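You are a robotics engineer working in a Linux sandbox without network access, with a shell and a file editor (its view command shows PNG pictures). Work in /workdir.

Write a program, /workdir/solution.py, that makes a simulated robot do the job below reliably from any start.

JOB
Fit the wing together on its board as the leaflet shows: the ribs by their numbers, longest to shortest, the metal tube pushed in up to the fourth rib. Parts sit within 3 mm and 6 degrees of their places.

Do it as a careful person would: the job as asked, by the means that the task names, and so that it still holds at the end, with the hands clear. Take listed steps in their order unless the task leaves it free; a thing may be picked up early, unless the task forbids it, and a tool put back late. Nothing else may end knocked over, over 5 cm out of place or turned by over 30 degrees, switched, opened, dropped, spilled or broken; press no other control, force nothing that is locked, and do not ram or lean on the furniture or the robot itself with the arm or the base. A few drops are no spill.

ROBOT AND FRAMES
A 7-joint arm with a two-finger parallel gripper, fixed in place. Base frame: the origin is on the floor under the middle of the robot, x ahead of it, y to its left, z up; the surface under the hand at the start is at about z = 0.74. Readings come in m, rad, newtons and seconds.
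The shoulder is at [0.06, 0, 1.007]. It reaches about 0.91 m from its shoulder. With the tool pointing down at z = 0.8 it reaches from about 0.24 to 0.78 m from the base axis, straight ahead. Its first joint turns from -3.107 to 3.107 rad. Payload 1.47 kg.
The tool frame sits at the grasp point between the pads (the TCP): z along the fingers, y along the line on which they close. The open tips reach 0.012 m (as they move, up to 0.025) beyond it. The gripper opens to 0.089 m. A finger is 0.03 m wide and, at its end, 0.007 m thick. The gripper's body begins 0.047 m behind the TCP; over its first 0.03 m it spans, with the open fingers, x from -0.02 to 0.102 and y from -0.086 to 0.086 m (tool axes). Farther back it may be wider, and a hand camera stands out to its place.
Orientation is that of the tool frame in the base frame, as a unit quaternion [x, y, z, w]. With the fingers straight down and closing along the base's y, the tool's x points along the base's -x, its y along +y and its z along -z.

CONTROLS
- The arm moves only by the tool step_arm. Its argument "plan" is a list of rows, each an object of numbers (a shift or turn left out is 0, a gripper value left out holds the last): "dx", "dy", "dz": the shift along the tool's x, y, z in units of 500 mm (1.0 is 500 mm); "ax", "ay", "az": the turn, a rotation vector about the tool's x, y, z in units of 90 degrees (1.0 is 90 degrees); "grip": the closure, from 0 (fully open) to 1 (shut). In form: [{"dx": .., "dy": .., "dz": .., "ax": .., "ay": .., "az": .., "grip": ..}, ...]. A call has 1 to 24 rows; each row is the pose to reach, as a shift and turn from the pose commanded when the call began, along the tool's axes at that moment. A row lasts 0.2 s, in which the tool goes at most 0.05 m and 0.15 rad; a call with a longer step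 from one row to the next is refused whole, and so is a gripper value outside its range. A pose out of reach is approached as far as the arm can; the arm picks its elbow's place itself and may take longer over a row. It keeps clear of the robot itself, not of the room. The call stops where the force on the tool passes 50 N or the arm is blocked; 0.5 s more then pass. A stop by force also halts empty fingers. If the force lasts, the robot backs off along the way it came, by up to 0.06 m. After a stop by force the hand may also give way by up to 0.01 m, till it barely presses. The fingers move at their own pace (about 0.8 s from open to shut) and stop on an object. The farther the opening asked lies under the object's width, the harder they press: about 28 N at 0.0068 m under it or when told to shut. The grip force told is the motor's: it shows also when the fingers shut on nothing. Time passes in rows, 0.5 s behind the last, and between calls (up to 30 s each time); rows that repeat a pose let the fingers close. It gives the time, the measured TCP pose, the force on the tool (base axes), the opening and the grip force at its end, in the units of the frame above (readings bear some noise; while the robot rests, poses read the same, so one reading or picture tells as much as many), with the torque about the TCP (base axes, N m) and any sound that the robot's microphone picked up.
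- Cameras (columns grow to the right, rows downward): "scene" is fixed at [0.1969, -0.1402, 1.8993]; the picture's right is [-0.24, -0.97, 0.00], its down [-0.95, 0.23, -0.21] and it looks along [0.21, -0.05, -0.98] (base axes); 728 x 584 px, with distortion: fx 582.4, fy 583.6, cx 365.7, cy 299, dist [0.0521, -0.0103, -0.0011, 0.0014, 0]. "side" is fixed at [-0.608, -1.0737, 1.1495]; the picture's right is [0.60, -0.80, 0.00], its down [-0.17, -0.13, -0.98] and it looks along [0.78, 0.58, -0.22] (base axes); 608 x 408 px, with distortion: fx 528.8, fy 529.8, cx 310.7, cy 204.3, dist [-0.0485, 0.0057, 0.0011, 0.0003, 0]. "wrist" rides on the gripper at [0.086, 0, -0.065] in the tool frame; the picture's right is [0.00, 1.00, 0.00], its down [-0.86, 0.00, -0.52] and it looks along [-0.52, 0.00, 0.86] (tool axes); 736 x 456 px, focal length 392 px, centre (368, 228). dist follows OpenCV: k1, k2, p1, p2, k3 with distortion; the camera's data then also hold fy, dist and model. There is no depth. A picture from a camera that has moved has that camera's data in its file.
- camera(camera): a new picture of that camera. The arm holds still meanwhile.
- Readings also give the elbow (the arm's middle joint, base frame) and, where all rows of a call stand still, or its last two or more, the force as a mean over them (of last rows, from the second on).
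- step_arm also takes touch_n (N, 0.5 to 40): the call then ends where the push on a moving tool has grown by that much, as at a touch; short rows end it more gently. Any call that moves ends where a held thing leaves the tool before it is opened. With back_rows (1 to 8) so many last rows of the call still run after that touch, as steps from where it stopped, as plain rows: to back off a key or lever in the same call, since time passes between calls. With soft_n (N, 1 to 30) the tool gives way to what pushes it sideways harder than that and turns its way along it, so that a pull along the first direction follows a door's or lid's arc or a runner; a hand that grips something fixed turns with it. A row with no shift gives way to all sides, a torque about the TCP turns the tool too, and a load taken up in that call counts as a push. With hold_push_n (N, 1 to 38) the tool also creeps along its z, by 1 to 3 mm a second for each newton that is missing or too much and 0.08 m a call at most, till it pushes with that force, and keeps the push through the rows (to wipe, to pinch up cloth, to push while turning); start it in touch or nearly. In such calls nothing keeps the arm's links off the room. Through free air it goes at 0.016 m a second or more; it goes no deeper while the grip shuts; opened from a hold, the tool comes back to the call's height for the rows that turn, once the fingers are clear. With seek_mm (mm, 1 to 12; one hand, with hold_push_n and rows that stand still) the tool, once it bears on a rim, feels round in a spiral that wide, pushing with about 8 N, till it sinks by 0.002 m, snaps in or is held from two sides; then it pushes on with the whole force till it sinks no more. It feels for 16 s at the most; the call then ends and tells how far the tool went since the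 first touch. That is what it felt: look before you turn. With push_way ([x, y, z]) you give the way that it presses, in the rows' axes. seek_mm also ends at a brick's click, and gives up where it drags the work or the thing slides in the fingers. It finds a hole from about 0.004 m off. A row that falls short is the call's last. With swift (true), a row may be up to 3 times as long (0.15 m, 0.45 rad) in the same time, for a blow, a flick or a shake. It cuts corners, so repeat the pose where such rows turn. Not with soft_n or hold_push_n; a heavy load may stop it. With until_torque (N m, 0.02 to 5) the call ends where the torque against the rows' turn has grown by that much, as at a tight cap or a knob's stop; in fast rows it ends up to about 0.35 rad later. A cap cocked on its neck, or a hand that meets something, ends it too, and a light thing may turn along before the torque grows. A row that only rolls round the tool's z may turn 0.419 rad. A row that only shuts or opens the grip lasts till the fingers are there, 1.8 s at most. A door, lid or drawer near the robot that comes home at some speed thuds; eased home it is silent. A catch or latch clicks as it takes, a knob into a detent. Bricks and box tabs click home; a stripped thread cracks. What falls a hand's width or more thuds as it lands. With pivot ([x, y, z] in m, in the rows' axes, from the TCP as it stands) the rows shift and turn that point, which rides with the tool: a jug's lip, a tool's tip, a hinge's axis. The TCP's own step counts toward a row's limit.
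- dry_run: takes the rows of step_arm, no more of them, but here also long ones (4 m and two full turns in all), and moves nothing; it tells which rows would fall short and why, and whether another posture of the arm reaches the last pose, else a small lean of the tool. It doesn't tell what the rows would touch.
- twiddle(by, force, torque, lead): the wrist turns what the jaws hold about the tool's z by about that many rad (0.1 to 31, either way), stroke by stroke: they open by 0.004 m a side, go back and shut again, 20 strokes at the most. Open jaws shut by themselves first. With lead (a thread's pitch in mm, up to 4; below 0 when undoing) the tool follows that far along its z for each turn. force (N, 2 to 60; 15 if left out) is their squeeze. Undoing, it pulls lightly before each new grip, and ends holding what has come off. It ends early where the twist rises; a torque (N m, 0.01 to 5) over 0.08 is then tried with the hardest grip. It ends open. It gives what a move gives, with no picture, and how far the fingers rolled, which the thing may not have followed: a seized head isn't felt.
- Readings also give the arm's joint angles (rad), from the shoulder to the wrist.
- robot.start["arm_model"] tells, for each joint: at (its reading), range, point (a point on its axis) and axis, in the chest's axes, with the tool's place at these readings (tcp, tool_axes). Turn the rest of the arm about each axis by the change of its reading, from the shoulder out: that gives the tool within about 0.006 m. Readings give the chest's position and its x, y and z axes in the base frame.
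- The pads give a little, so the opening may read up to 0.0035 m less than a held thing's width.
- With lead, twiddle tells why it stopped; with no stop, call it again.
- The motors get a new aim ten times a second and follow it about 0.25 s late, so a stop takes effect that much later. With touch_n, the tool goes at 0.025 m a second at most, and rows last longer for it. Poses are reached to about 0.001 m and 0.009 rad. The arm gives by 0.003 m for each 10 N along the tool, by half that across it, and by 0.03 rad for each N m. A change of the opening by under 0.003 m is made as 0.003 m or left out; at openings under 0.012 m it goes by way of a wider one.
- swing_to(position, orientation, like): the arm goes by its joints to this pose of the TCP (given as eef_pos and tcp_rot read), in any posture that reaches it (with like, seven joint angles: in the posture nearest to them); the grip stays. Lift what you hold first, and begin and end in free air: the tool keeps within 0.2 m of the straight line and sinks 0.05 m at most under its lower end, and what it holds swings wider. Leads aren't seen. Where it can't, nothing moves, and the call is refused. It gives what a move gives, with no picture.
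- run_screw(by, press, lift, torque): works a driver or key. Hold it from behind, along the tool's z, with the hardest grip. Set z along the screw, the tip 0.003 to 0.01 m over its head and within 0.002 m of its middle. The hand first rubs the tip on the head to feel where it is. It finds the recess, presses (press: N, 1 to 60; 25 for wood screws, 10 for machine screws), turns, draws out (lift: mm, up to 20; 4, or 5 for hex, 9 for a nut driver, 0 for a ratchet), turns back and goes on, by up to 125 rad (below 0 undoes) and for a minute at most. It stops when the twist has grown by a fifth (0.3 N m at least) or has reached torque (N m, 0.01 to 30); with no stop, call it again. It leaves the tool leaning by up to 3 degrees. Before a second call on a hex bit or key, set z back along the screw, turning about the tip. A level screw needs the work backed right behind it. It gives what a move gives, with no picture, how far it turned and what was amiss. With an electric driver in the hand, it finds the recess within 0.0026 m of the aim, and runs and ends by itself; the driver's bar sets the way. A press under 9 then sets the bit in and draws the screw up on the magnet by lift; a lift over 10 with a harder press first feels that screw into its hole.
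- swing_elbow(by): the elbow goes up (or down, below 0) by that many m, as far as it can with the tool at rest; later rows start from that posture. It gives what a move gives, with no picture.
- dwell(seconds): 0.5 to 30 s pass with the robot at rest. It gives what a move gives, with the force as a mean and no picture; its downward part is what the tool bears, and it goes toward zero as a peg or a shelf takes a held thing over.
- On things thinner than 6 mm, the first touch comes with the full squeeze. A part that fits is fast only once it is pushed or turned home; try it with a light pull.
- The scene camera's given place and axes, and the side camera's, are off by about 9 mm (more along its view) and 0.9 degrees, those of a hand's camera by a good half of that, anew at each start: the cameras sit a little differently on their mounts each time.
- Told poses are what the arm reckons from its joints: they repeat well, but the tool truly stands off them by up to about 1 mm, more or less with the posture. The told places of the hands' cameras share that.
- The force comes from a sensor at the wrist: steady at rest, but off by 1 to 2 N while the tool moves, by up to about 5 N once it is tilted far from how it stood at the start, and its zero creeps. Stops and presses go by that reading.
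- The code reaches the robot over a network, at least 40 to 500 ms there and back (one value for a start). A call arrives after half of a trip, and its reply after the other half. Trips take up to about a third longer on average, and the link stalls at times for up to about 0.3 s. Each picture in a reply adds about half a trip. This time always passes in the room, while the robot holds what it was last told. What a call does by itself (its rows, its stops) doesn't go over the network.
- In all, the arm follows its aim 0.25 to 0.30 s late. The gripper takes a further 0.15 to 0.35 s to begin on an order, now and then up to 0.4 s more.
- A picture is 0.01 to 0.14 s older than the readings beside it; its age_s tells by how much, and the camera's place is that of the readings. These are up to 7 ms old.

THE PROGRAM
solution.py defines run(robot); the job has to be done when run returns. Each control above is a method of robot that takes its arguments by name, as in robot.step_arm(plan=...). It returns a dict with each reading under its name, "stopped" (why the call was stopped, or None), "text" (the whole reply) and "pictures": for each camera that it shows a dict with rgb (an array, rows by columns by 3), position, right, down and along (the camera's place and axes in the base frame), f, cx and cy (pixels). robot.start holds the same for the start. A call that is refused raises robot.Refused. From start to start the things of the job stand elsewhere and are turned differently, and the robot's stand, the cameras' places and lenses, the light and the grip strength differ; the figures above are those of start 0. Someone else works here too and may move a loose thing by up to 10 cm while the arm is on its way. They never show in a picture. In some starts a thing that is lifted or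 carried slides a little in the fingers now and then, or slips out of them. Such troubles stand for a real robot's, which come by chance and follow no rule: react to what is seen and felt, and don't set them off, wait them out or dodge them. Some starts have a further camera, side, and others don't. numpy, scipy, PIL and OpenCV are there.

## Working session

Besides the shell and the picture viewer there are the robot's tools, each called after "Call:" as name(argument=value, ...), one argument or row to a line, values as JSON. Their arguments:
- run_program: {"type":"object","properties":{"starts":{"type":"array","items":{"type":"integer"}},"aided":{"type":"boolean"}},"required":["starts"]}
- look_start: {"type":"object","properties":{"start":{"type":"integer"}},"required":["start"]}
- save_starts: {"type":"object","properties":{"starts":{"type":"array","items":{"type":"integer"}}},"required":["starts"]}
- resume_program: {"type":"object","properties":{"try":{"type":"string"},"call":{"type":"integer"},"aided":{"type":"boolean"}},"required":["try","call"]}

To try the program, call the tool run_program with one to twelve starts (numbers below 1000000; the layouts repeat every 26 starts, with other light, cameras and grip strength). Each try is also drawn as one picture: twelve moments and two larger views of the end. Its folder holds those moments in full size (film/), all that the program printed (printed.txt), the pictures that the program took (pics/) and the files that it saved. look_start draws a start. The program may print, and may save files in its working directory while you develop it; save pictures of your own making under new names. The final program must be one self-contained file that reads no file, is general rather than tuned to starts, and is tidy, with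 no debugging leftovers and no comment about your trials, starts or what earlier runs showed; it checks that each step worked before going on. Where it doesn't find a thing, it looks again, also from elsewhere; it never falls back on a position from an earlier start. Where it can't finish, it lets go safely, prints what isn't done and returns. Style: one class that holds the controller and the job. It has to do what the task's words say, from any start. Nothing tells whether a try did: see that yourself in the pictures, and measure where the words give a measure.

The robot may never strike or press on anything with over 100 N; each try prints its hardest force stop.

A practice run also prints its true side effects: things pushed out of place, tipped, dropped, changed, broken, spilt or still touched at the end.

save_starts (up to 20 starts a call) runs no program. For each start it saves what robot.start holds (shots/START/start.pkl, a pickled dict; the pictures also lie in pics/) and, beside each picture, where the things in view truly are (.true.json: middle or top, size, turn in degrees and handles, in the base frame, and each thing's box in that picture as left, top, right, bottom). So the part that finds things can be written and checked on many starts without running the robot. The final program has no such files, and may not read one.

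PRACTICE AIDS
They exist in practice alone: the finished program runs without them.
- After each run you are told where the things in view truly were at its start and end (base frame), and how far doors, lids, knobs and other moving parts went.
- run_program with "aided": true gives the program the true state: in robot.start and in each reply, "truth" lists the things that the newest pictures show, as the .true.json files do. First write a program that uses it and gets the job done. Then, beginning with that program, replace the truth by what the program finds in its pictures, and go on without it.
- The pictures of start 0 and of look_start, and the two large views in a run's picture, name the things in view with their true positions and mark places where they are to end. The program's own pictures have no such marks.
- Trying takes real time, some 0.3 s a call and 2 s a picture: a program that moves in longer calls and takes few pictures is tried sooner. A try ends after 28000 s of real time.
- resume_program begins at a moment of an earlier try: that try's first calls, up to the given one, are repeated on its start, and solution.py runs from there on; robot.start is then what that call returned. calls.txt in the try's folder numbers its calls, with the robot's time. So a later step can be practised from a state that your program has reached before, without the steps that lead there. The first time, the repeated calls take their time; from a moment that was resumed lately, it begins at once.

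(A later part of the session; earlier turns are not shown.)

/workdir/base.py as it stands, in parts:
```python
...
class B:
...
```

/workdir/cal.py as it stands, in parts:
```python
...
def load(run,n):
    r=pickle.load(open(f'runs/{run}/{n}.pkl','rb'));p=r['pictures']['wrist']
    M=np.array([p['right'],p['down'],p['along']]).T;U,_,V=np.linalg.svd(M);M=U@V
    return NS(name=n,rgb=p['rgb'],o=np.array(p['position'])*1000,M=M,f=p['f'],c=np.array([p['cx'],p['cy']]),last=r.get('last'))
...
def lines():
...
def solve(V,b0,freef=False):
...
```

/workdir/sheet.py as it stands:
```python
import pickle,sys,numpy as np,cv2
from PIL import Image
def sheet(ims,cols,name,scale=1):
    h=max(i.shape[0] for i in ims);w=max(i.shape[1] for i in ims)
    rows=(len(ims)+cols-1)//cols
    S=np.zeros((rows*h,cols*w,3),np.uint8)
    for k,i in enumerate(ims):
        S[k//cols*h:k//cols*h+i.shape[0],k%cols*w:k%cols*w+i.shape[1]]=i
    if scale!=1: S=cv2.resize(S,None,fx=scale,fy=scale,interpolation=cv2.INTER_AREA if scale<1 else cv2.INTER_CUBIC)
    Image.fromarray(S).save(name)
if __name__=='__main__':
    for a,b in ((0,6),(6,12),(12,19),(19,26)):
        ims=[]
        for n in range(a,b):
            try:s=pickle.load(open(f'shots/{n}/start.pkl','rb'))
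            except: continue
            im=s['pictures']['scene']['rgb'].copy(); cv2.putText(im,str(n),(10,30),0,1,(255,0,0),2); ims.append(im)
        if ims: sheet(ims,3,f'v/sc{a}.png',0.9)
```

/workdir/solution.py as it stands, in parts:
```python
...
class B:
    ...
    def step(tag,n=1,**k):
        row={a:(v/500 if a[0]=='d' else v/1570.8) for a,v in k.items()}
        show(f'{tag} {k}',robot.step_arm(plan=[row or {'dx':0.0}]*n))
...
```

View /workdir/v/x.png

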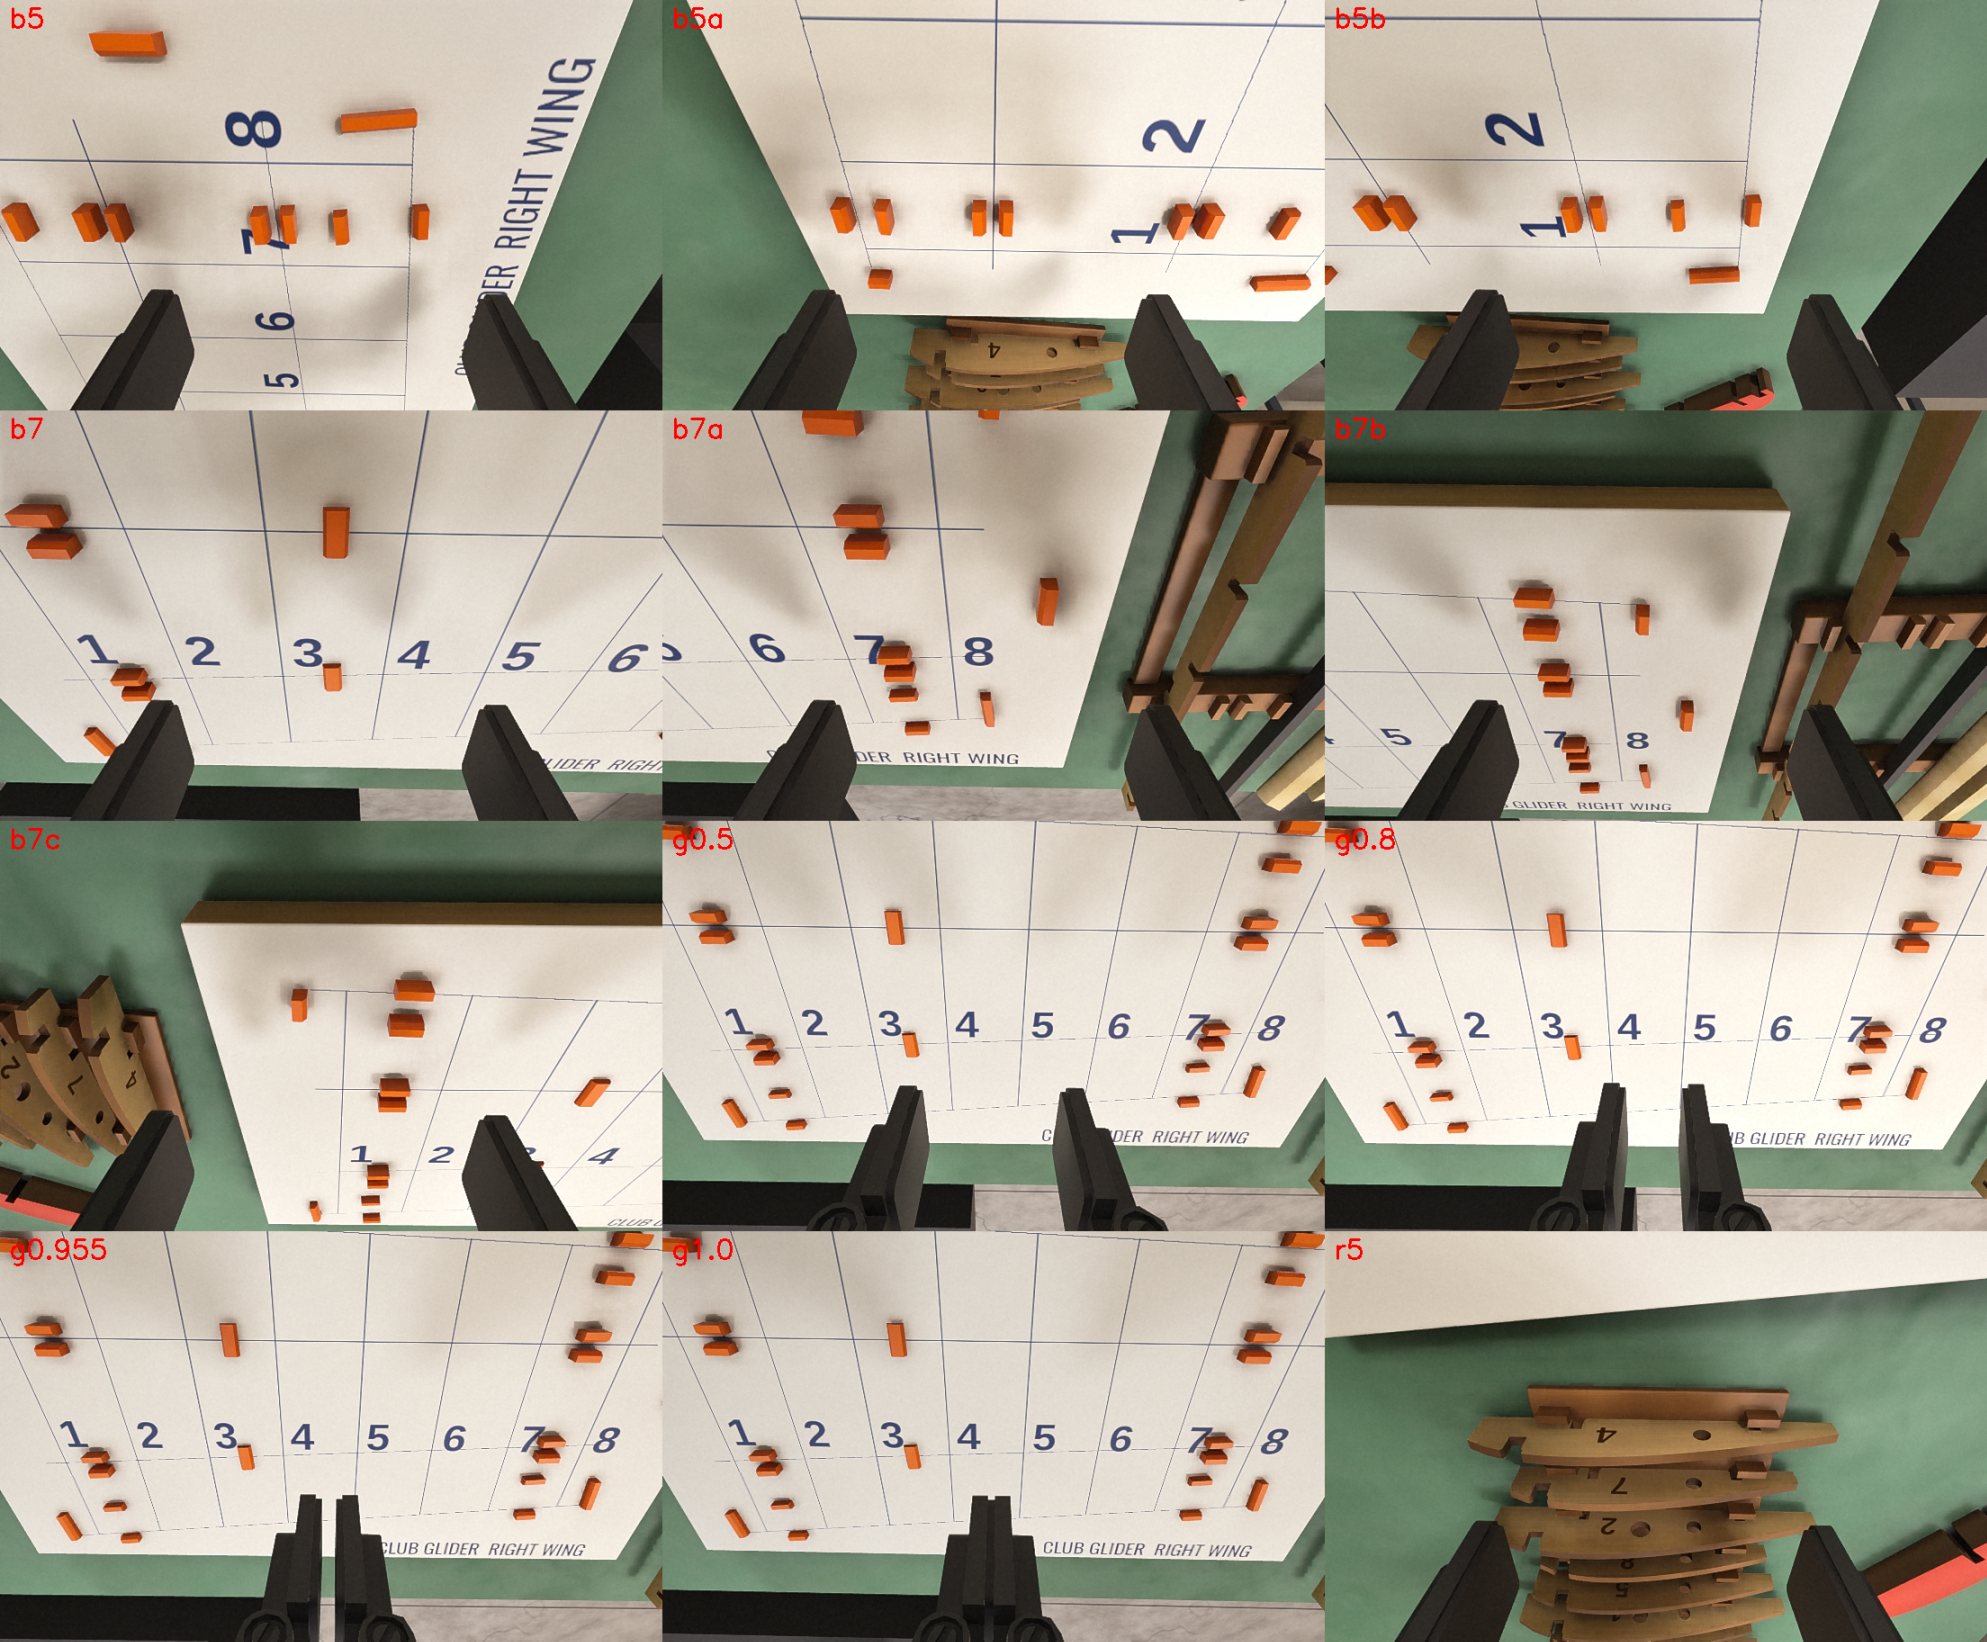

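```bash
mkdir -p /workdir/src && cd /workdir/src && cat > a_geometry.py <<'E'
"""Assembles the glider wing on its building board.

Lengths are in mm and poses are 4 x 4 matrices.  The board's frame has its origin in the middle
of the top face, x (u) from root to tip and y (v) toward the leading edge.  A part's frame has
its origin in the middle of its underside, x along it and y across it, where the fingers close.
"""
from types import SimpleNamespace

import cv2
import numpy as np
from scipy.spatial.transform import Rotation

TABLE_Z = 740.0
BOARD_Z = 760.0
RACK_Z = 744.0
REST_Z = 752.0
SHOULDER = np.array([60.0, 0.0, 1007.0])
FULL_OPENING = 88.9
CAMERA_TILT = 0.5429


# ---------------------------------------------------------------- poses

def pose(x=0.0, y=0.0, z=0.0, yaw=0.0, pitch=0.0, roll=0.0):
    matrix = np.eye(4)
    matrix[:3, :3] = Rotation.from_euler('ZYX', [yaw, pitch, roll]).as_matrix()
    matrix[:3, 3] = x, y, z
    return matrix


def twist(step):
    """The pose made of a shift (mm) and a rotation vector (mrad)."""
    matrix = np.eye(4)
    matrix[:3, :3] = cv2.Rodrigues(np.array(step[3:], float) / 1000)[0]
    matrix[:3, 3] = step[:3]
    return matrix


def untwist(matrix):
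    return np.r_[matrix[:3, 3], Rotation.from_matrix(matrix[:3, :3]).as_rotvec() * 1000]


def inverse(matrix):
    result = np.eye(4)
    result[:3, :3] = matrix[:3, :3].T
    result[:3, 3] = -matrix[:3, :3].T @ matrix[:3, 3]
    return result


def apply(matrix, points):
    return np.asarray(points, float) @ matrix[:3, :3].T + matrix[:3, 3]


def raised(matrix, height):
    result = matrix.copy()
    result[2, 3] += height
    return result


def wrap(angle):
    return (angle + np.pi) % (2 * np.pi) - np.pi


def heading_of(matrix):
    return np.arctan2(matrix[1, 0], matrix[0, 0])


def bearing_of(point):
    return np.arctan2(point[1] - SHOULDER[1], point[0] - SHOULDER[0])


def hand(point, heading, lean=0.0, roll=0.0):
    """The tool pointing down, its camera toward heading and its fingers leaning that way."""
    return pose(*point, heading, -lean, np.pi + roll)


def fingertip(opening):
    """How far the fingertips reach beyond the TCP."""
    return np.sqrt(55.0 ** 2 - (35.465 - (FULL_OPENING - opening) / 2) ** 2) - 30.0


CAMERA = pose(86, 0, -65, 0, -CAMERA_TILT) @ pose(yaw=np.pi / 2)


# ---------------------------------------------------------------- shapes

def prism(outline, axis, low, high, spacing=2.5):
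    """A polygon drawn out along an axis, with sample points on all its edges."""
    outline = np.array(outline, float)
    sides = np.roll(outline, -1, 0) - outline
    turn = np.sign(np.sum(outline[:, 0] * sides[:, 1] - outline[:, 1] * sides[:, 0]))
    normals = np.insert(turn * sides[:, ::-1] * [1, -1], axis, 0, 1)
    normals /= np.linalg.norm(normals, axis=1)[:, None]
    near, far = np.insert(outline, axis, low, 1), np.insert(outline, axis, high, 1)
    cap = np.eye(3)[axis]
    faces, samples = [near, far], []
    for i in range(len(outline)):
        j = (i + 1) % len(outline)
        faces.append(np.array([near[i], near[j], far[j], far[i]]))
        for a, b, first, second in ((near[i], near[j], normals[i], -cap), (far[i], far[j], normals[i], cap),
                                    (near[i], far[i], normals[i], normals[i - 1])):
            length = np.linalg.norm(b - a)
            count = max(1, round(length / (spacing if length > 30 else spacing / 2)) - 1)
            for share in (np.arange(count) + 1) / (count + 1):
                samples.append([a + (b - a) * share, (b - a) / length, first, second])
    return SimpleNamespace(faces=faces, samples=np.array(samples), corners=np.vstack([near, far]))


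def moved(shape, matrix):
    samples = shape.samples @ matrix[:3, :3].T
    samples[:, 0] += matrix[:3, 3]
    return SimpleNamespace(faces=[apply(matrix, face) for face in shape.faces], samples=samples,
                           corners=apply(matrix, shape.corners))


def joined(shapes):
    return SimpleNamespace(faces=[face for shape in shapes for face in shape.faces],
                           samples=np.vstack([shape.samples for shape in shapes]),
                           corners=np.vstack([shape.corners for shape in shapes]))


def slot(middle, width, mouth, floor):
    """Corners of a square slot, from low x to high x."""
    a, b = middle - width / 2, middle + width / 2
    return [(a, mouth), (a, floor), (b, floor), (b, mouth)]


def chord(u):
    return 190 - 6 * (u + 159) / 44


def spar_shape(height):
    top = []
    for x in range(-154, 155, 44):
        top += [(x - 3.1, height), (x - 2.2, height - 2), (x - 2.2, height / 2),
                (x + 2.2, height / 2), (x + 2.2, height - 2), (x + 3.1, height)]
    bottom = [(-167, 0)] + slot(-44, 8.6, 0, 3) + [(167, 0)]
    return prism(bottom + [(167, height)] + top[::-1] + [(-167, height)], 1, -2, 2)


def rib_top(c, x):
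    s = ((c - 34) / 2 + 10.65 - x) / c
    return 1.4 * c * (0.2969 * np.sqrt(s) - 0.126 * s - 0.3516 * s ** 2 + 0.2843 * s ** 3 - 0.1015 * s ** 4)


def rib_shape(c):
    half, main = (c - 34) / 2, 0.22 * c - 6.35
    notch, floor = main + 20, rib_top(c, main + 20) - 9
    bottom = [(-half, 0)] + slot(main - 0.4 * c, 4.8, 0, 6) + slot(main, 4.6, 0, 7) + [(half, 0)]
    nose = [(x, rib_top(c, x)) for x in np.linspace(half, notch + 4.2, 4)]
    dip = [(notch + 3.25, floor + 7), (notch + 3.25, floor), (notch - 3.25, floor), (notch - 3.25, floor + 7.5)]
    back = [(x, rib_top(c, x)) for x in np.linspace(notch - 4.2, -half, 13)]
    return prism(bottom + nose + dip + back, 1, -2, 2)


def tip_shape():
    flat = slot(-33, 5.3, 15, 2.5) + slot(25.9, 4.7, 15, 2.5) + slot(45.9, 7.5, 15, 6)
    arc = [(55.5 * np.cos(a), 15 - 30 * np.sin(a)) for a in np.linspace(0, np.pi, 25)]
    return prism(flat + arc, 2, 0, 16)


def box_outline(width, height):
    return [(-width / 2, 0), (width / 2, 0), (width / 2, height), (-width / 2, height)]


def make_parts():
    """The parts in the leaflet's order, each with its place on the board."""
    def part(name, kind, shape, place):
        length, width, height = np.ptp(shape.corners, axis=0)
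        return SimpleNamespace(name=name, kind=kind, shape=shape, place=place, length=length, width=width,
                               height=height, pose=None, fitted=False)

    nose = [(-4.5, 0), (3, 0), (4.5, 2), (4.5, 5.5), (1.8, 10.2), (-4.5, 14)]
    wedge = [(11, 0), (11, 8), (-11, 4), (-11, 0)]
    ring = [(4 * np.cos(a), 4 + 4 * np.sin(a)) for a in np.arange(16) * np.pi / 8]
    parts = [part('main spar', 'spar', spar_shape(14), pose(-5, 40)),
             part('rear spar', 'spar', spar_shape(12), pose(-5, -27.6, 0, 0.05449)),
             part('leading edge', 'edge', prism(nose, 0, -167, 167), pose(-5, 82.82, 0, -0.03816)),
             part('trailing edge', 'edge', prism(wedge, 0, -167, 167), pose(-5, -70.68, 0, 0.09787))]
    for i in range(8):
        u = -159 + 44 * i
        parts.append(part(f'rib {i + 1}', 'rib', rib_shape(chord(u)),
                          pose(u, 46.35 - 0.22 * chord(u), 0, np.pi / 2)))
    return parts + [
        part('carbon spar', 'carbon', prism(box_outline(6, 9), 0, -160, 160), pose(-5, 60, 12.5, 0, 0.021)),
        part('tip block', 'tip', tip_shape(), pose(166.5, 14.1, 0, np.pi / 2)),
        part('tube', 'tube', prism(ring, 0, -85, 85), pose(-114, 13, 8))]


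def jig_blocks(parts):
    """The orange blocks that are glued to the board."""
    def block(length, at):
        return moved(prism([(0, 0), (5, 0), (5, 7), (1.5, 7), (0, 5.5)], 0, -length / 2, length / 2), at)

    blocks = []
    for part in parts[:4]:
        for x in (-132, 132):
            for turn in (0, np.pi):
                blocks.append(block(12, part.place @ pose(x, yaw=turn) @ pose(y=part.width / 2 + 0.35)))
        if part.kind == 'spar':
            blocks.append(moved(prism(box_outline(16, 2.6), 0, -4, 4), part.place @ pose(-44)))
        else:
            for turn in (-np.pi / 2, np.pi / 2):
                blocks.append(block(part.width, part.place @ pose(yaw=turn) @ pose(y=167.5)))
    return blocks + [block(16, pose(182.2, 14, 0, -np.pi / 2))]


def plan_lines():
    """Sample points and directions on the lines that are printed on the board."""
    ends = [((u, 40 + 0.28 * chord(u), 0), (u, 40 - 0.72 * chord(u), 0)) for u in range(-159, 150, 44)]
    ends += [((-170, 40 + k * chord(-170), 0), (160, 40 + k * chord(160), 0)) for k in (0, -0.4, 0.28, -0.72)]
    samples = []
    for a, b in np.array(ends, float):
        length = np.linalg.norm(b - a)
        samples += [[a + (b - a) * s / length, (b - a) / length] for s in np.arange(1.5, length, 3)]
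    return np.array(samples)
E
cd /workdir && python - <<'E'
import sys; sys.path.insert(0,'src')
from a_geometry import *
print(CAMERA.round(4)); print(hand((1,2,3),0,0.3).round(3), fingertip(4),fingertip(88.9))
for p in make_parts(): print(p.name,p.length,p.width,p.height,len(p.shape.samples))
import pickle,glob
# colour statistics over starts, scene+wrist start pictures
for n in list(range(0,43)):
    s=pickle.load(open(f'shots/{n}/start.pkl','rb')); im=s['pictures']['wrist']['rgb'].astype(np.float32)
    im=cv2.GaussianBlur(im,(0,0),1.5).reshape(-1,3)+2
    a=np.log(im[:,0]/im[:,1]); b=np.log(im[:,2]/im[:,1]); L=im.mean(1)
    g=(a<-0.15)&(L>30); w=(L>np.percentile(L,90))&(abs(a)<0.15)&(abs(b)<0.25)
    o=(a>0.55)&(L>50)&(b<-0.3)
    f=lambda m:(np.median(a[m]).round(2),np.median(b[m]).round(2),int(np.median(L[m])),int(m.mean()*100)) if m.sum()>20 else None
    print(n,*[[float(np.round(float(x),2)) for x in f(m)] if f(m) else None for m in (g,w,o)])
E
```

```text
[[  0.      -0.8562  -0.5166  86.    ]
 [  1.       0.       0.       0.    ]
 [  0.      -0.5166   0.8562 -65.    ]
 [  0.       0.       0.       1.    ]]
[[ 0.955 -0.     0.296  1.   ]
 [ 0.    -1.    -0.     2.   ]
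 [ 0.296  0.    -0.955  3.   ]
 [ 0.     0.     0.     1.   ]] 24.554649435222288 12.038479694203971
main spar 334.0 4.0 14.0 824
rear spar 334.0 4.0 12.0 788
leading edge 334.0 9.0 14.0 850
trailing edge 334.0 22.0 8.0 614
rib 1 156.0 4.0 26.596996719520785 506
rib 2 150.0 4.0 25.76206751816702 482
rib 3 144.0 4.0 24.925417917655672 466
rib 4 138.0 4.0 24.08684245657772 480
rib 5 132.0 4.0 23.246101519506702 462
rib 6 126.0 4.0 22.402913909653638 438
rib 7 120.0 4.0 21.556947387134336 426
rib 8 114.0 4.0 20.707806488236255 440
carbon spar 320.0 6.0 9.0 548
tip block 111.0 30.0 16.0 834
tube 170.0 8.0 8.0 1104
0 [-0.25, -0.25, 103.0, 35.0] [0.04, -0.05, 224.0, 10.0] [0.74, -1.06, 110.0, 0.0]
1 [-0.26, -0.26, 103.0, 49.0] [0.04, -0.06, 224.0, 9.0] [0.67, -0.76, 120.0, 0.0]
2 [-0.23, -0.37, 99.0, 29.0] [0.04, -0.12, 238.0, 9.0] [1.07, -0.43, 99.0, 1.0]
3 [-0.33, -0.27, 86.0, 42.0] [-0.04, -0.05, 222.0, 10.0] [0.67, -1.02, 109.0, 0.0]
4 [-0.25, -0.27, 143.0, 47.0] [0.01, -0.06, 242.0, 9.0] [0.89, -0.32, 138.0, 0.0]
5 [-0.21, -0.27, 114.0, 27.0] [0.1, -0.11, 191.0, 9.0] [0.78, -0.39, 100.0, 0.0]
6 [-0.27, -0.29, 102.0, 51.0] [0.02, -0.07, 225.0, 10.0] [0.68, -0.92, 115.0, 0.0]
7 [-0.19, -0.31, 110.0, 26.0] [0.06, -0.09, 232.0, 10.0] [0.64, -0.7, 101.0, 0.0]
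8 [-0.22, -0.32, 81.0, 41.0] [0.07, -0.1, 198.0, 9.0] [1.17, -0.38, 64.0, 2.0]
9 [-0.19, -0.34, 124.0, 28.0] [0.05, -0.11, 238.0, 10.0] [0.67, -0.8, 127.0, 0.0]
10 [-0.29, -0.35, 70.0, 27.0] [0.03, -0.11, 200.0, 10.0] [0.8, -0.8, 86.0, 0.0]
11 [-0.28, -0.27, 98.0, 35.0] [0.0, -0.05, 218.0, 10.0] [0.67, -0.84, 110.0, 0.0]
12 [-0.35, -0.23, 94.0, 35.0] [-0.06, -0.02, 211.0, 10.0] [0.67, -1.13, 99.0, 0.0]
13 [-0.22, -0.33, 72.0, 26.0] [0.1, -0.11, 210.0, 10.0] [0.78, -0.83, 99.0, 0.0]
14 [-0.29, -0.26, 115.0, 48.0] [0.01, -0.05, 247.0, 9.0] [0.65, -1.13, 128.0, 0.0]
15 [-0.23, -0.26, 104.0, 50.0] [0.05, -0.07, 218.0, 10.0] [0.68, -0.64, 109.0, 0.0]
16 [-0.21, -0.26, 127.0, 28.0] [0.01, -0.06, 248.0, 10.0] [0.7, -0.75, 127.0, 0.0]
17 [-0.28, -0.24, 97.0, 33.0] [0.03, -0.05, 225.0, 10.0] [0.7, -0.9, 112.0, 0.0]
18 [-0.31, -0.25, 98.0, 52.0] [0.01, -0.05, 201.0, 10.0] [0.68, -0.64, 88.0, 0.0]
19 [-0.2, -0.31, 100.0, 36.0] [0.07, -0.09, 222.0, 10.0] [0.7, -0.75, 115.0, 0.0]
20 [-0.23, -0.32, 122.0, 32.0] [0.05, -0.1, 213.0, 9.0] [0.9, -0.36, 126.0, 1.0]
21 [-0.24, -0.27, 124.0, 49.0] [0.03, -0.06, 234.0, 10.0] [0.69, -0.36, 102.0, 0.0]
22 [-0.22, -0.29, 105.0, 31.0] [0.06, -0.1, 219.0, 10.0] [0.78, -0.97, 107.0, 0.0]
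23 [-0.28, -0.22, 139.0, 34.0] [0.01, -0.03, 250.0, 10.0] [0.64, -0.71, 113.0, 0.0]
24 [-0.2, -0.32, 125.0, 32.0] [0.0, -0.06, 251.0, 9.0] [0.76, -1.07, 125.0, 0.0]
25 None [0.01, -0.01, 9.0, 9.0] None
26 [-0.26, -0.22, 94.0, 32.0] [0.04, -0.03, 215.0, 9.0] [0.69, -0.73, 111.0, 0.0]
27 [-0.25, -0.26, 107.0, 54.0] [0.06, -0.08, 197.0, 9.0] [0.75, -0.64, 86.0, 0.0]
28 [-0.22, -0.28, 116.0, 36.0] [0.05, -0.06, 233.0, 10.0] [0.67, -0.9, 123.0, 0.0]
29 [-0.24, -0.18, 116.0, 33.0] [0.03, 0.0, 232.0, 10.0] [0.62, -0.69, 122.0, 0.0]
30 [-0.21, -0.29, 121.0, 32.0] [0.04, -0.07, 239.0, 9.0] [0.64, -0.7, 130.0, 0.0]
31 [-0.22, -0.27, 102.0, 27.0] [0.05, -0.06, 214.0, 10.0] [0.66, -0.68, 113.0, 0.0]
32 [-0.2, -0.33, 126.0, 46.0] [0.04, -0.08, 229.0, 10.0] [0.91, -0.4, 125.0, 0.0]
33 [-0.17, -0.4, 64.0, 21.0] [0.15, -0.16, 161.0, 1.0] [0.65, -0.76, 62.0, 0.0]
34 [-0.17, -0.31, 126.0, 29.0] [0.03, -0.1, 242.0, 9.0] [0.74, -0.85, 121.0, 0.0]
35 [-0.26, -0.28, 107.0, 36.0] [0.02, -0.06, 220.0, 10.0] [0.63, -0.67, 116.0, 0.0]
36 [-0.22, -0.31, 100.0, 33.0] [0.06, -0.09, 233.0, 10.0] [0.7, -0.91, 117.0, 0.0]
37 [-0.24, -0.28, 93.0, 37.0] [0.05, -0.07, 212.0, 10.0] [0.69, -0.93, 111.0, 0.0]
38 [-0.23, -0.29, 114.0, 50.0] [0.01, -0.08, 247.0, 9.0] [0.72, -0.69, 123.0, 0.0]
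39 [-0.24, -0.26, 91.0, 27.0] [0.04, -0.08, 195.0, 10.0] [0.73, -0.73, 96.0, 0.0]
40 None [-0.0, -0.0, 8.0, 10.0] None
41 [-0.25, -0.24, 125.0, 50.0] [0.03, -0.04, 234.0, 10.0] [0.64, -0.84, 123.0, 0.0]
42 [-0.24, -0.33, 78.0, 32.0] [0.06, -0.1, 195.0, 9.0] [0.79, -0.78, 89.0, 0.0]
```

```bash
cd /workdir/src && cat > b_vision.py <<'E'


# ---------------------------------------------------------------- pictures

TABLE_TINT = np.array([-0.28, -0.21])


def tint_of(colours):
    """Log ratios of red and of blue to green."""
    logs = np.log(colours + 4)
    return logs[..., 0] - logs[..., 1], logs[..., 2] - logs[..., 1]


def white_balance(rgb):
    """Gains that give the green table its true tint, or None if the picture shows no table."""
    colours = cv2.blur(rgb, (5, 5))[::4, ::4].reshape(-1, 3).astype(np.float32)
    red, blue = tint_of(colours)
    green = (red < -0.06) & (blue < -0.08) & (red + blue < -0.33) & (colours[:, 1] > 40)
    if green.mean() < 0.05:
        return None
    shift = TABLE_TINT - [np.median(red[green]), np.median(blue[green])]
    return np.exp([shift[0], 0, shift[1]]).astype(np.float32)


def is_table(colours):
    red, blue = tint_of(colours)
    return (red < -0.13) & (blue < -0.05) & (colours[..., 1] > 12)


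def is_paper(colours, white):
    red, blue = tint_of(colours)
    return (red - blue < 0.2) & (red > -0.13) & (colours[..., 1] > 0.42 * white)


def is_kind(colours, kind, white):
    """Whether colours can be those of a part of this kind."""
    red, blue = tint_of(colours)
    if kind == 'block':
        return (red > 0.3) & (red - blue > 0.7)
    if kind == 'tip':
        return red > 0.12
    if kind == 'carbon':
        return (red > -0.15) & (red - blue < 0.25) & (colours[..., 1] < 0.55 * white)
    if kind == 'tube':
        return (red > -0.13) & (red - blue < 0.3)
    return (red > -0.03) & (red < 0.62) & (red - blue > 0.2)


def make_view(picture, opening, gains):
    camera = np.eye(4)
    camera[:3, :3] = Rotation.from_matrix(
        np.array([picture['right'], picture['down'], picture['along']]).T).as_matrix()
    camera[:3, 3] = np.array(picture['position']) * 1000
    image = np.asarray(picture['rgb']).astype(np.float32) * gains
    table = is_table(cv2.blur(image, (3, 3)))
    white = min(250.0, 1.75 * np.median(image[..., 1][table])) if table.mean() > 0.01 else 200.0
    return SimpleNamespace(image=image, camera=camera, tool=camera @ inverse(CAMERA), opening=opening, white=white,
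                           focal=picture['f'], centre=np.array([picture['cx'], picture['cy']]) - 0.5, free=None)


def project(view, points):
    """Pixels of points that are given in the camera's frame."""
    return points[..., :2] / np.maximum(points[..., 2:], 5) * view.focal + view.centre


def paint(view, shape, relation, scale=1):
    """The mask of a shape whose pose in the camera's frame is relation."""
    mask = np.zeros(np.array(view.image.shape[:2]) * scale, np.uint8)
    for face in shape.faces:
        points = apply(relation, face)
        if points[:, 2].min() < 10:
            points = clip_near(points)
        if len(points):
            pixels = (project(view, points) + 0.5) * scale - 0.5
            cv2.fillPoly(mask, [np.round(pixels * 16).astype(np.int32)], 1, shift=4)
    return mask


def clip_near(points, near=10):
    kept = []
    for a, b in zip(points, np.roll(points, -1, 0)):
        if a[2] >= near:
            kept.append(a)
        if (a[2] >= near) != (b[2] >= near):
            kept.append(a + (b - a) * (near - a[2]) / (b[2] - a[2]))
    return np.array(kept)


def unhidden(view, mount):
    """The mask of the pixels that the fingers leave free."""
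    end, half = fingertip(view.opening), view.opening / 2
    fingers = [prism([(side * half, end), (side * (half + 7.5), end), (side * (half + 9), end - 17),
                      (side * (half + 13), end - 17), (side * (half + 24), end - 70), (side * half, end - 70)],
                     0, -15.5, 15.5, 50) for side in (-1, 1)]
    mask = paint(view, joined(fingers), inverse(CAMERA @ mount))
    mask[[0, -1]] = 0
    free = cv2.dilate(mask, np.ones((9, 9), np.uint8)) == 0
    free[:2], free[-2:], free[:, :2], free[:, -2:] = False, False, False, False
    return free


def read_mask(mask, pixels):
    """A mask's values at pixels; False outside the picture."""
    cells = np.round(pixels).astype(int)
    inside = (cells >= 0).all(-1) & (cells < mask.shape[::-1]).all(-1)
    cells = np.where(inside[..., None], cells, 0)
    return inside & (mask[cells[..., 1], cells[..., 0]] > 0)


def read_image(view, pixels):
    pixels = pixels.astype(np.float32)
    return cv2.remap(view.image, pixels[..., 0], pixels[..., 1], cv2.INTER_LINEAR, borderMode=cv2.BORDER_REPLICATE)


def crosswise(view, points, directions, relation):
    """Pixels of points on edges, and unit vectors across those edges in the picture."""
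    pixels = project(view, apply(relation, points))
    along = project(view, apply(relation, points + 0.1 * directions)) - pixels
    along /= np.linalg.norm(along, axis=1)[:, None] + 1e-12
    return pixels, along[:, ::-1] * [1, -1]


def outline(view, shape, relation):
    """The visible points of a shape's outline: in its frame, as pixels, and their outward normals."""
    eye = inverse(relation)[:3, 3]
    points, directions, first, second = shape.samples.transpose(1, 0, 2)
    rim = ((eye - points) * first).sum(1) * ((eye - points) * second).sum(1) < 0
    rim &= apply(relation, points)[:, 2] > 20
    points = points[rim]
    pixels, normals = crosswise(view, points, directions[rim], relation)
    mask = paint(view, shape, relation, 2)
    ahead, behind = (read_mask(mask, (pixels + side * normals) * 2 + 0.5) for side in (1.2, -1.2))
    normals[ahead] *= -1
    keep = (ahead != behind) & read_mask(view.free, pixels)
    return points[keep], pixels[keep], normals[keep]


def profiles(view, pixels, normals, offsets, spread=1):
    """Colours along the normals, and whether the fingers leave them free."""
    spots = pixels[:, None] + normals[:, None] * offsets[:, None]
    sideways = (normals[:, ::-1] * [1, -1])[:, None]
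    colours = np.mean([read_image(view, spots + k * sideways) for k in range(-spread, spread + 1)], 0)
    return colours, read_mask(view.free, spots)


NO_MARKS = np.zeros((0, 3)), np.zeros((0, 2)), np.zeros((0, 2))


def is_ground(colours, view, kind):
    """Whether colours are those of the table or the board, as told apart from a part of this kind."""
    return is_table(colours) if kind == 'tube' else is_table(colours) | is_paper(colours, view.white)


def outline_marks(view, shape, kind, relation, reach):
    """Points of a shape's outline, each with the nearest place where the picture shows that outline."""
    points, pixels, normals = outline(view, shape, relation)
    if not len(points):
        return NO_MARKS
    offsets = np.arange(-reach - 4, reach + 4.1, 0.5)
    colours, free = profiles(view, pixels, normals, offsets)
    ground = is_ground(colours, view, kind) & free
    body = is_kind(colours, kind, view.white) & ~ground & free
    at = np.arange(8, len(offsets) - 8)
    edge = ~ground[:, at - 1] & ground[:, at] & ground[:, at + 2] & ground[:, at + 4]
    edge &= body[:, at - 3] | body[:, at - 4]
    found = edge.any(1)
    best = at[np.where(edge, np.abs(offsets[at]), np.inf).argmin(1)][found]
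    window = np.take_along_axis(colours[found], (best[:, None] + np.arange(-6, 7))[..., None], 1)
    inner, outer = window[:, 1:3].mean(1), window[:, -2:].mean(1)
    weights = outer - 0.9 * inner * ((inner * outer).sum(1) / ((inner * inner).sum(1) + 1))[:, None]
    level = ((window - inner[:, None]) * weights[:, None]).sum(2)
    level /= np.maximum(((outer - inner) * weights).sum(1), 1e-3)[:, None]
    shift = offsets[best] - 3.25 + 0.5 * (1 - np.clip(2 * level - 0.5, 0, 1)).sum(1)
    return points[found], pixels[found] + normals[found] * shift[:, None], normals[found]


def line_marks(view, lines, relation, reach):
    """Points of the printed lines, each with the place where the picture shows a line."""
    pixels, normals = crosswise(view, lines[:, 0], lines[:, 1], relation)
    keep = read_mask(view.free, pixels) & (apply(relation, lines[:, 0])[:, 2] > 20)
    if not keep.any():
        return NO_MARKS
    points, pixels, normals = lines[keep, 0], pixels[keep], normals[keep]
    offsets = np.arange(-reach - 4, reach + 4.1, 0.5)
    colours, free = profiles(view, pixels, normals, offsets, 3)
    red = colours[..., 0]
    paper = is_paper(colours, view.white) & free
    depth = np.minimum(red[:, :-14], red[:, 14:]) - red[:, 7:-7]
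    depth *= paper[:, :-14] & paper[:, 14:] & (np.abs(red[:, :-14] - red[:, 14:]) < 0.06 * view.white)
    depth *= colours[:, 7:-7, 2] > red[:, 7:-7] - 0.04 * view.white
    best, rows = depth.argmax(1), np.arange(len(depth))
    window = np.take_along_axis(red, best[:, None] + np.arange(15), 1)
    ink = np.clip(np.linspace(window[:, 0], window[:, -1], 15, axis=1) - window, 0, None) ** 2
    shift = offsets[best] + 0.5 * (ink * np.arange(15)).sum(1) / (ink.sum(1) + 1e-6)
    found = depth[rows, best] > 0.03 * view.white
    return points[found], (pixels + normals * shift[:, None])[found], normals[found]


def adjust(views, relate, gauge, spreads, reaches):
    """Fits unknowns so that a model meets the pictures.

    relate(unknowns) gives the model's pose in each camera's frame, gauge(view, relation, reach) the marks,
    and spreads how far each unknown may be from zero.  Also returns how many marks agree.
    """
    spreads = np.array(spreads, float)
    unknowns = np.zeros(len(spreads))

    def misses(values):
        return np.concatenate([((project(view, apply(relation, points)) - pixels) * normals).sum(1)
                               for view, relation, (points, pixels, normals) in zip(views, relate(values), marks)])

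    for reach in reaches:
        marks = [gauge(view, relation, reach) for view, relation in zip(views, relate(unknowns))]
        now = misses(unknowns)
        slopes = np.array([misses(unknowns + step) - now for step in np.eye(len(spreads)) * 0.1]).T * 10
        step = np.zeros(len(spreads))
        for scale in np.geomspace(reach, reach / 5, 5):
            weighted = slopes.T / (1 + ((now + slopes @ step) / scale) ** 2)
            step = -np.linalg.solve(weighted @ slopes + np.diag(spreads ** -2), weighted @ now + unknowns / spreads ** 2)
        unknowns = unknowns + step
    return unknowns, int((np.abs(misses(unknowns)) < 1.0).sum())
E
cd /workdir && cat > off.py <<'E'
import pickle,numpy as np,cv2,time,glob,os
exec(open('/workdir/src/a_geometry.py').read()+open('/workdir/src/b_vision.py').read())
from sheet import sheet
def loadv(run,n,mount=np.eye(4),gains=None):
    r=pickle.load(open(f'/workdir/runs/{run}/{n}.pkl','rb'));p=r['pictures']['wrist']
    g=white_balance(p['rgb']) if gains is None else gains
    v=make_view(p,r['last']['opening']*1000,np.ones(3,np.float32) if g is None else g); v.free=unhidden(v,mount); v.name=n; v.rgb=p['rgb']; v.last=r['last']
    return v
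def draw(v,items,mount,S=2,marks=True,crop=None):
    im=cv2.resize(v.rgb,None,fx=S,fy=S,interpolation=cv2.INTER_CUBIC)
    fr=cv2.resize(v.free.astype(np.uint8),None,fx=S,fy=S,interpolation=cv2.INTER_NEAREST)
    cs,_=cv2.findContours(fr,cv2.RETR_LIST,cv2.CHAIN_APPROX_NONE); cv2.drawContours(im,cs,-1,(0,0,255),1)
    for shape,kind,T in items:
        rel=inverse(v.camera@mount)@T
        P,x,n=outline(v,shape,rel)
        for q in x: cv2.circle(im,tuple(np.round((q+.5)*S-.5).astype(int)),1,(255,0,255),-1)
        if marks:
            P,y,n=outline_marks(v,shape,kind,rel,3)
            for q in y: cv2.circle(im,tuple(np.round((q+.5)*S-.5).astype(int)),1,(0,255,255),-1)
    cv2.putText(im,v.name,(10,30),0,1,(255,0,0),2)
    return im
E
cat > t1.py <<'E'
from off import *
np.set_printoptions(suppress=True,linewidth=200)
parts=make_parts(); blocks=jig_blocks(parts); jig=joined(blocks); lines=plan_lines()
for run,names,b0 in (('007_start0','b0 b1 b2 b3 b4 b5 b5a b5b b6 b7 b7a b7b b7c b8 b9 b10',pose(425,-150,760,-np.pi/2)),('006_start11','b0 b1 b2 b3 b4 b5 b6 b7 b8 b9 b10',pose(425,-50,760,-np.pi/2))):
    g=loadv(run,'b0'); g=white_balance(g.rgb)
    V=[loadv(run,n,gains=g) for n in names.split()]
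    def rel(x): return [inverse(v.camera@twist(x[:6]))@b0@twist([*x[6:9],0,0,x[9]]) for v in V]
    gl=lambda v,r,R: line_marks(v,lines,r,R); gb=lambda v,r,R: outline_marks(v,jig,'block',r,R)
    both=lambda v,r,R: tuple(np.vstack(a) for a in zip(gl(v,r,R),gb(v,r,R)))
    for nm,G in (('blocks',gb),('both',both),('lines',gl)):
        t=time.time(); x,n=adjust(V,rel,G,[10,10,10,15,15,15,10,10,3,20],(20,14,8,4,3,2)); print(run,nm,x.round(2),n,round(time.time()-t,1))
    m=twist(x[:6]); B=b0@twist([*x[6:9],0,0,x[9]]); pickle.dump((m,B,g),open(f'cal_{run}.pkl','wb'))
    for v in V: v.free=unhidden(v,m)
    for k,b in enumerate(blocks):
        y,n=adjust(V,lambda y:[inverse(v.camera@m)@B@twist([*y,0,0,0]) for v in V],lambda v,r,R:outline_marks(v,b,'block',r,R),[2,2,2],(6,3,2))
        print(k,b.corners.mean(0).round(1),y.round(2),n)
    sheet([draw(v,[(jig,'block',B)],m,1.5) for v in (V[0],V[5],V[7],V[9])],2,f'v/x{run[-2:]}.png')
E
python t1.py
```

```text
007_start0 blocks [  0.54  -3.31  -1.84  -1.29  -1.81 -12.75  -0.71   0.32   0.89   0.09] 4056 0.5
007_start0 both [  0.51  -3.52  -1.51  -1.72  -1.79 -13.22  -0.69   0.18   0.63   0.23] 11147 1.0
007_start0 lines [  0.48  -3.55  -1.5   -1.89  -1.69 -13.41  -0.68   0.09   0.63   0.37] 7159 0.5
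0 [-137.    44.7    3.9] [0.09 0.21 0.11] 173
1 [-137.    35.3    3.9] [0.12 0.19 0.11] 207
2 [127.   44.7   3.9] [-0.01  0.23  0.03] 149
3 [127.   35.3   3.9] [-0.06  0.12 -0.05] 188
4 [-49.   40.    1.3] [-0.03  0.07 -0.1 ] 240
5 [-137.1  -30.1    3.9] [-0.14  0.29  0.07] 177
6 [-136.6  -39.4    3.9] [-0.22  0.17 -0.03] 207
7 [126.6 -15.8   3.9] [ 0.03  0.28 -0.01] 126
8 [127.1 -25.1   3.9] [ 0.06  0.14 -0.13] 178
9 [-48.9 -30.    1.3] [-0.04  0.08 -0.3 ] 250
10 [-136.6   95.     3.9] [-0.07  0.14 -0.09] 200
11 [-137.2   80.7    3.9] [-0.06  0.11  0.01] 202
12 [127.2  84.9   3.9] [-0.05  0.1  -0.02] 190
13 [126.6  70.6   3.9] [0.08 0.11 0.1 ] 231
14 [164.7  76.3   3.9] [ 0.03  0.22 -0.31] 177
15 [-174.7   89.3    3.9] [-0.02  0.16  0.13] 170
16 [-137.7  -70.     3.9] [-0.63  0.26 -1.94] 155
17 [-135.   -97.2    3.9] [-0.67  0.07 -2.09] 133
18 [125.  -44.2   3.9] [ 0.5   0.44 -1.98] 198
19 [127.7 -71.4   3.9] [ 0.54  0.33 -1.89] 179
20 [164.  -54.1   3.9] [ 0.07  0.16 -2.32] 271
21 [-174.   -87.3    3.9] [-0.08  0.25 -1.85] 246
22 [184.5  14.    3.9] [0.21 0.18 0.06] 181
006_start11 blocks [  2.48  -3.67 -15.15   7.53  -5.82   6.59   0.58   0.5    0.84  -0.61] 2627 0.4
006_start11 both [  2.37  -4.25 -14.64   6.11  -5.41   7.08   0.62   0.33   0.33  -0.96] 9445 0.8
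006_start11 lines [  2.37  -4.24 -14.73   6.05  -5.41   7.13   0.63   0.26   0.38  -1.03] 6896 0.5
0 [-137.    44.7    3.9] [-0.    0.27  0.24] 64
1 [-137.    35.3    3.9] [0.02 0.16 0.19] 98
2 [127.   44.7   3.9] [ 0.02  0.24 -0.08] 73
3 [127.   35.3   3.9] [-0.04  0.23 -0.03] 111
4 [-49.   40.    1.3] [-0.13  0.28 -0.4 ] 228
5 [-137.1  -30.1    3.9] [-0.21  0.26  0.04] 76
6 [-136.6  -39.4    3.9] [-0.22  0.11  0.1 ] 114
7 [126.6 -15.8   3.9] [0.28 0.33 0.21] 67
8 [127.1 -25.1   3.9] [ 0.2   0.15 -0.09] 114
9 [-48.9 -30.    1.3] [-0.18  0.14 -0.3 ] 268
10 [-136.6   95.     3.9] [-0.16  0.1   0.16] 122
11 [-137.2   80.7    3.9] [-0.15  0.1   0.12] 125
12 [127.2  84.9   3.9] [ 0.08  0.12 -0.06] 131
13 [126.6  70.6   3.9] [ 0.09  0.22 -0.12] 107
14 [164.7  76.3   3.9] [ 0.12  0.23 -0.07] 105
15 [-174.7   89.3    3.9] [-0.18  0.15  0.27] 102
16 [-137.7  -70.     3.9] [-0.62  0.44 -0.92] 63
17 [-135.   -97.2    3.9] [-0.67  0.17 -1.3 ] 98
18 [125.  -44.2   3.9] [ 0.53  0.7  -0.76] 97
19 [127.7 -71.4   3.9] [ 0.6   0.41 -0.66] 114
20 [164.  -54.1   3.9] [ 0.45  0.13 -0.78] 196
21 [-174.   -87.3    3.9] [-0.1   0.26  0.45] 110
22 [184.5  14.    3.9] [0.05 0.21 0.18] 136
```

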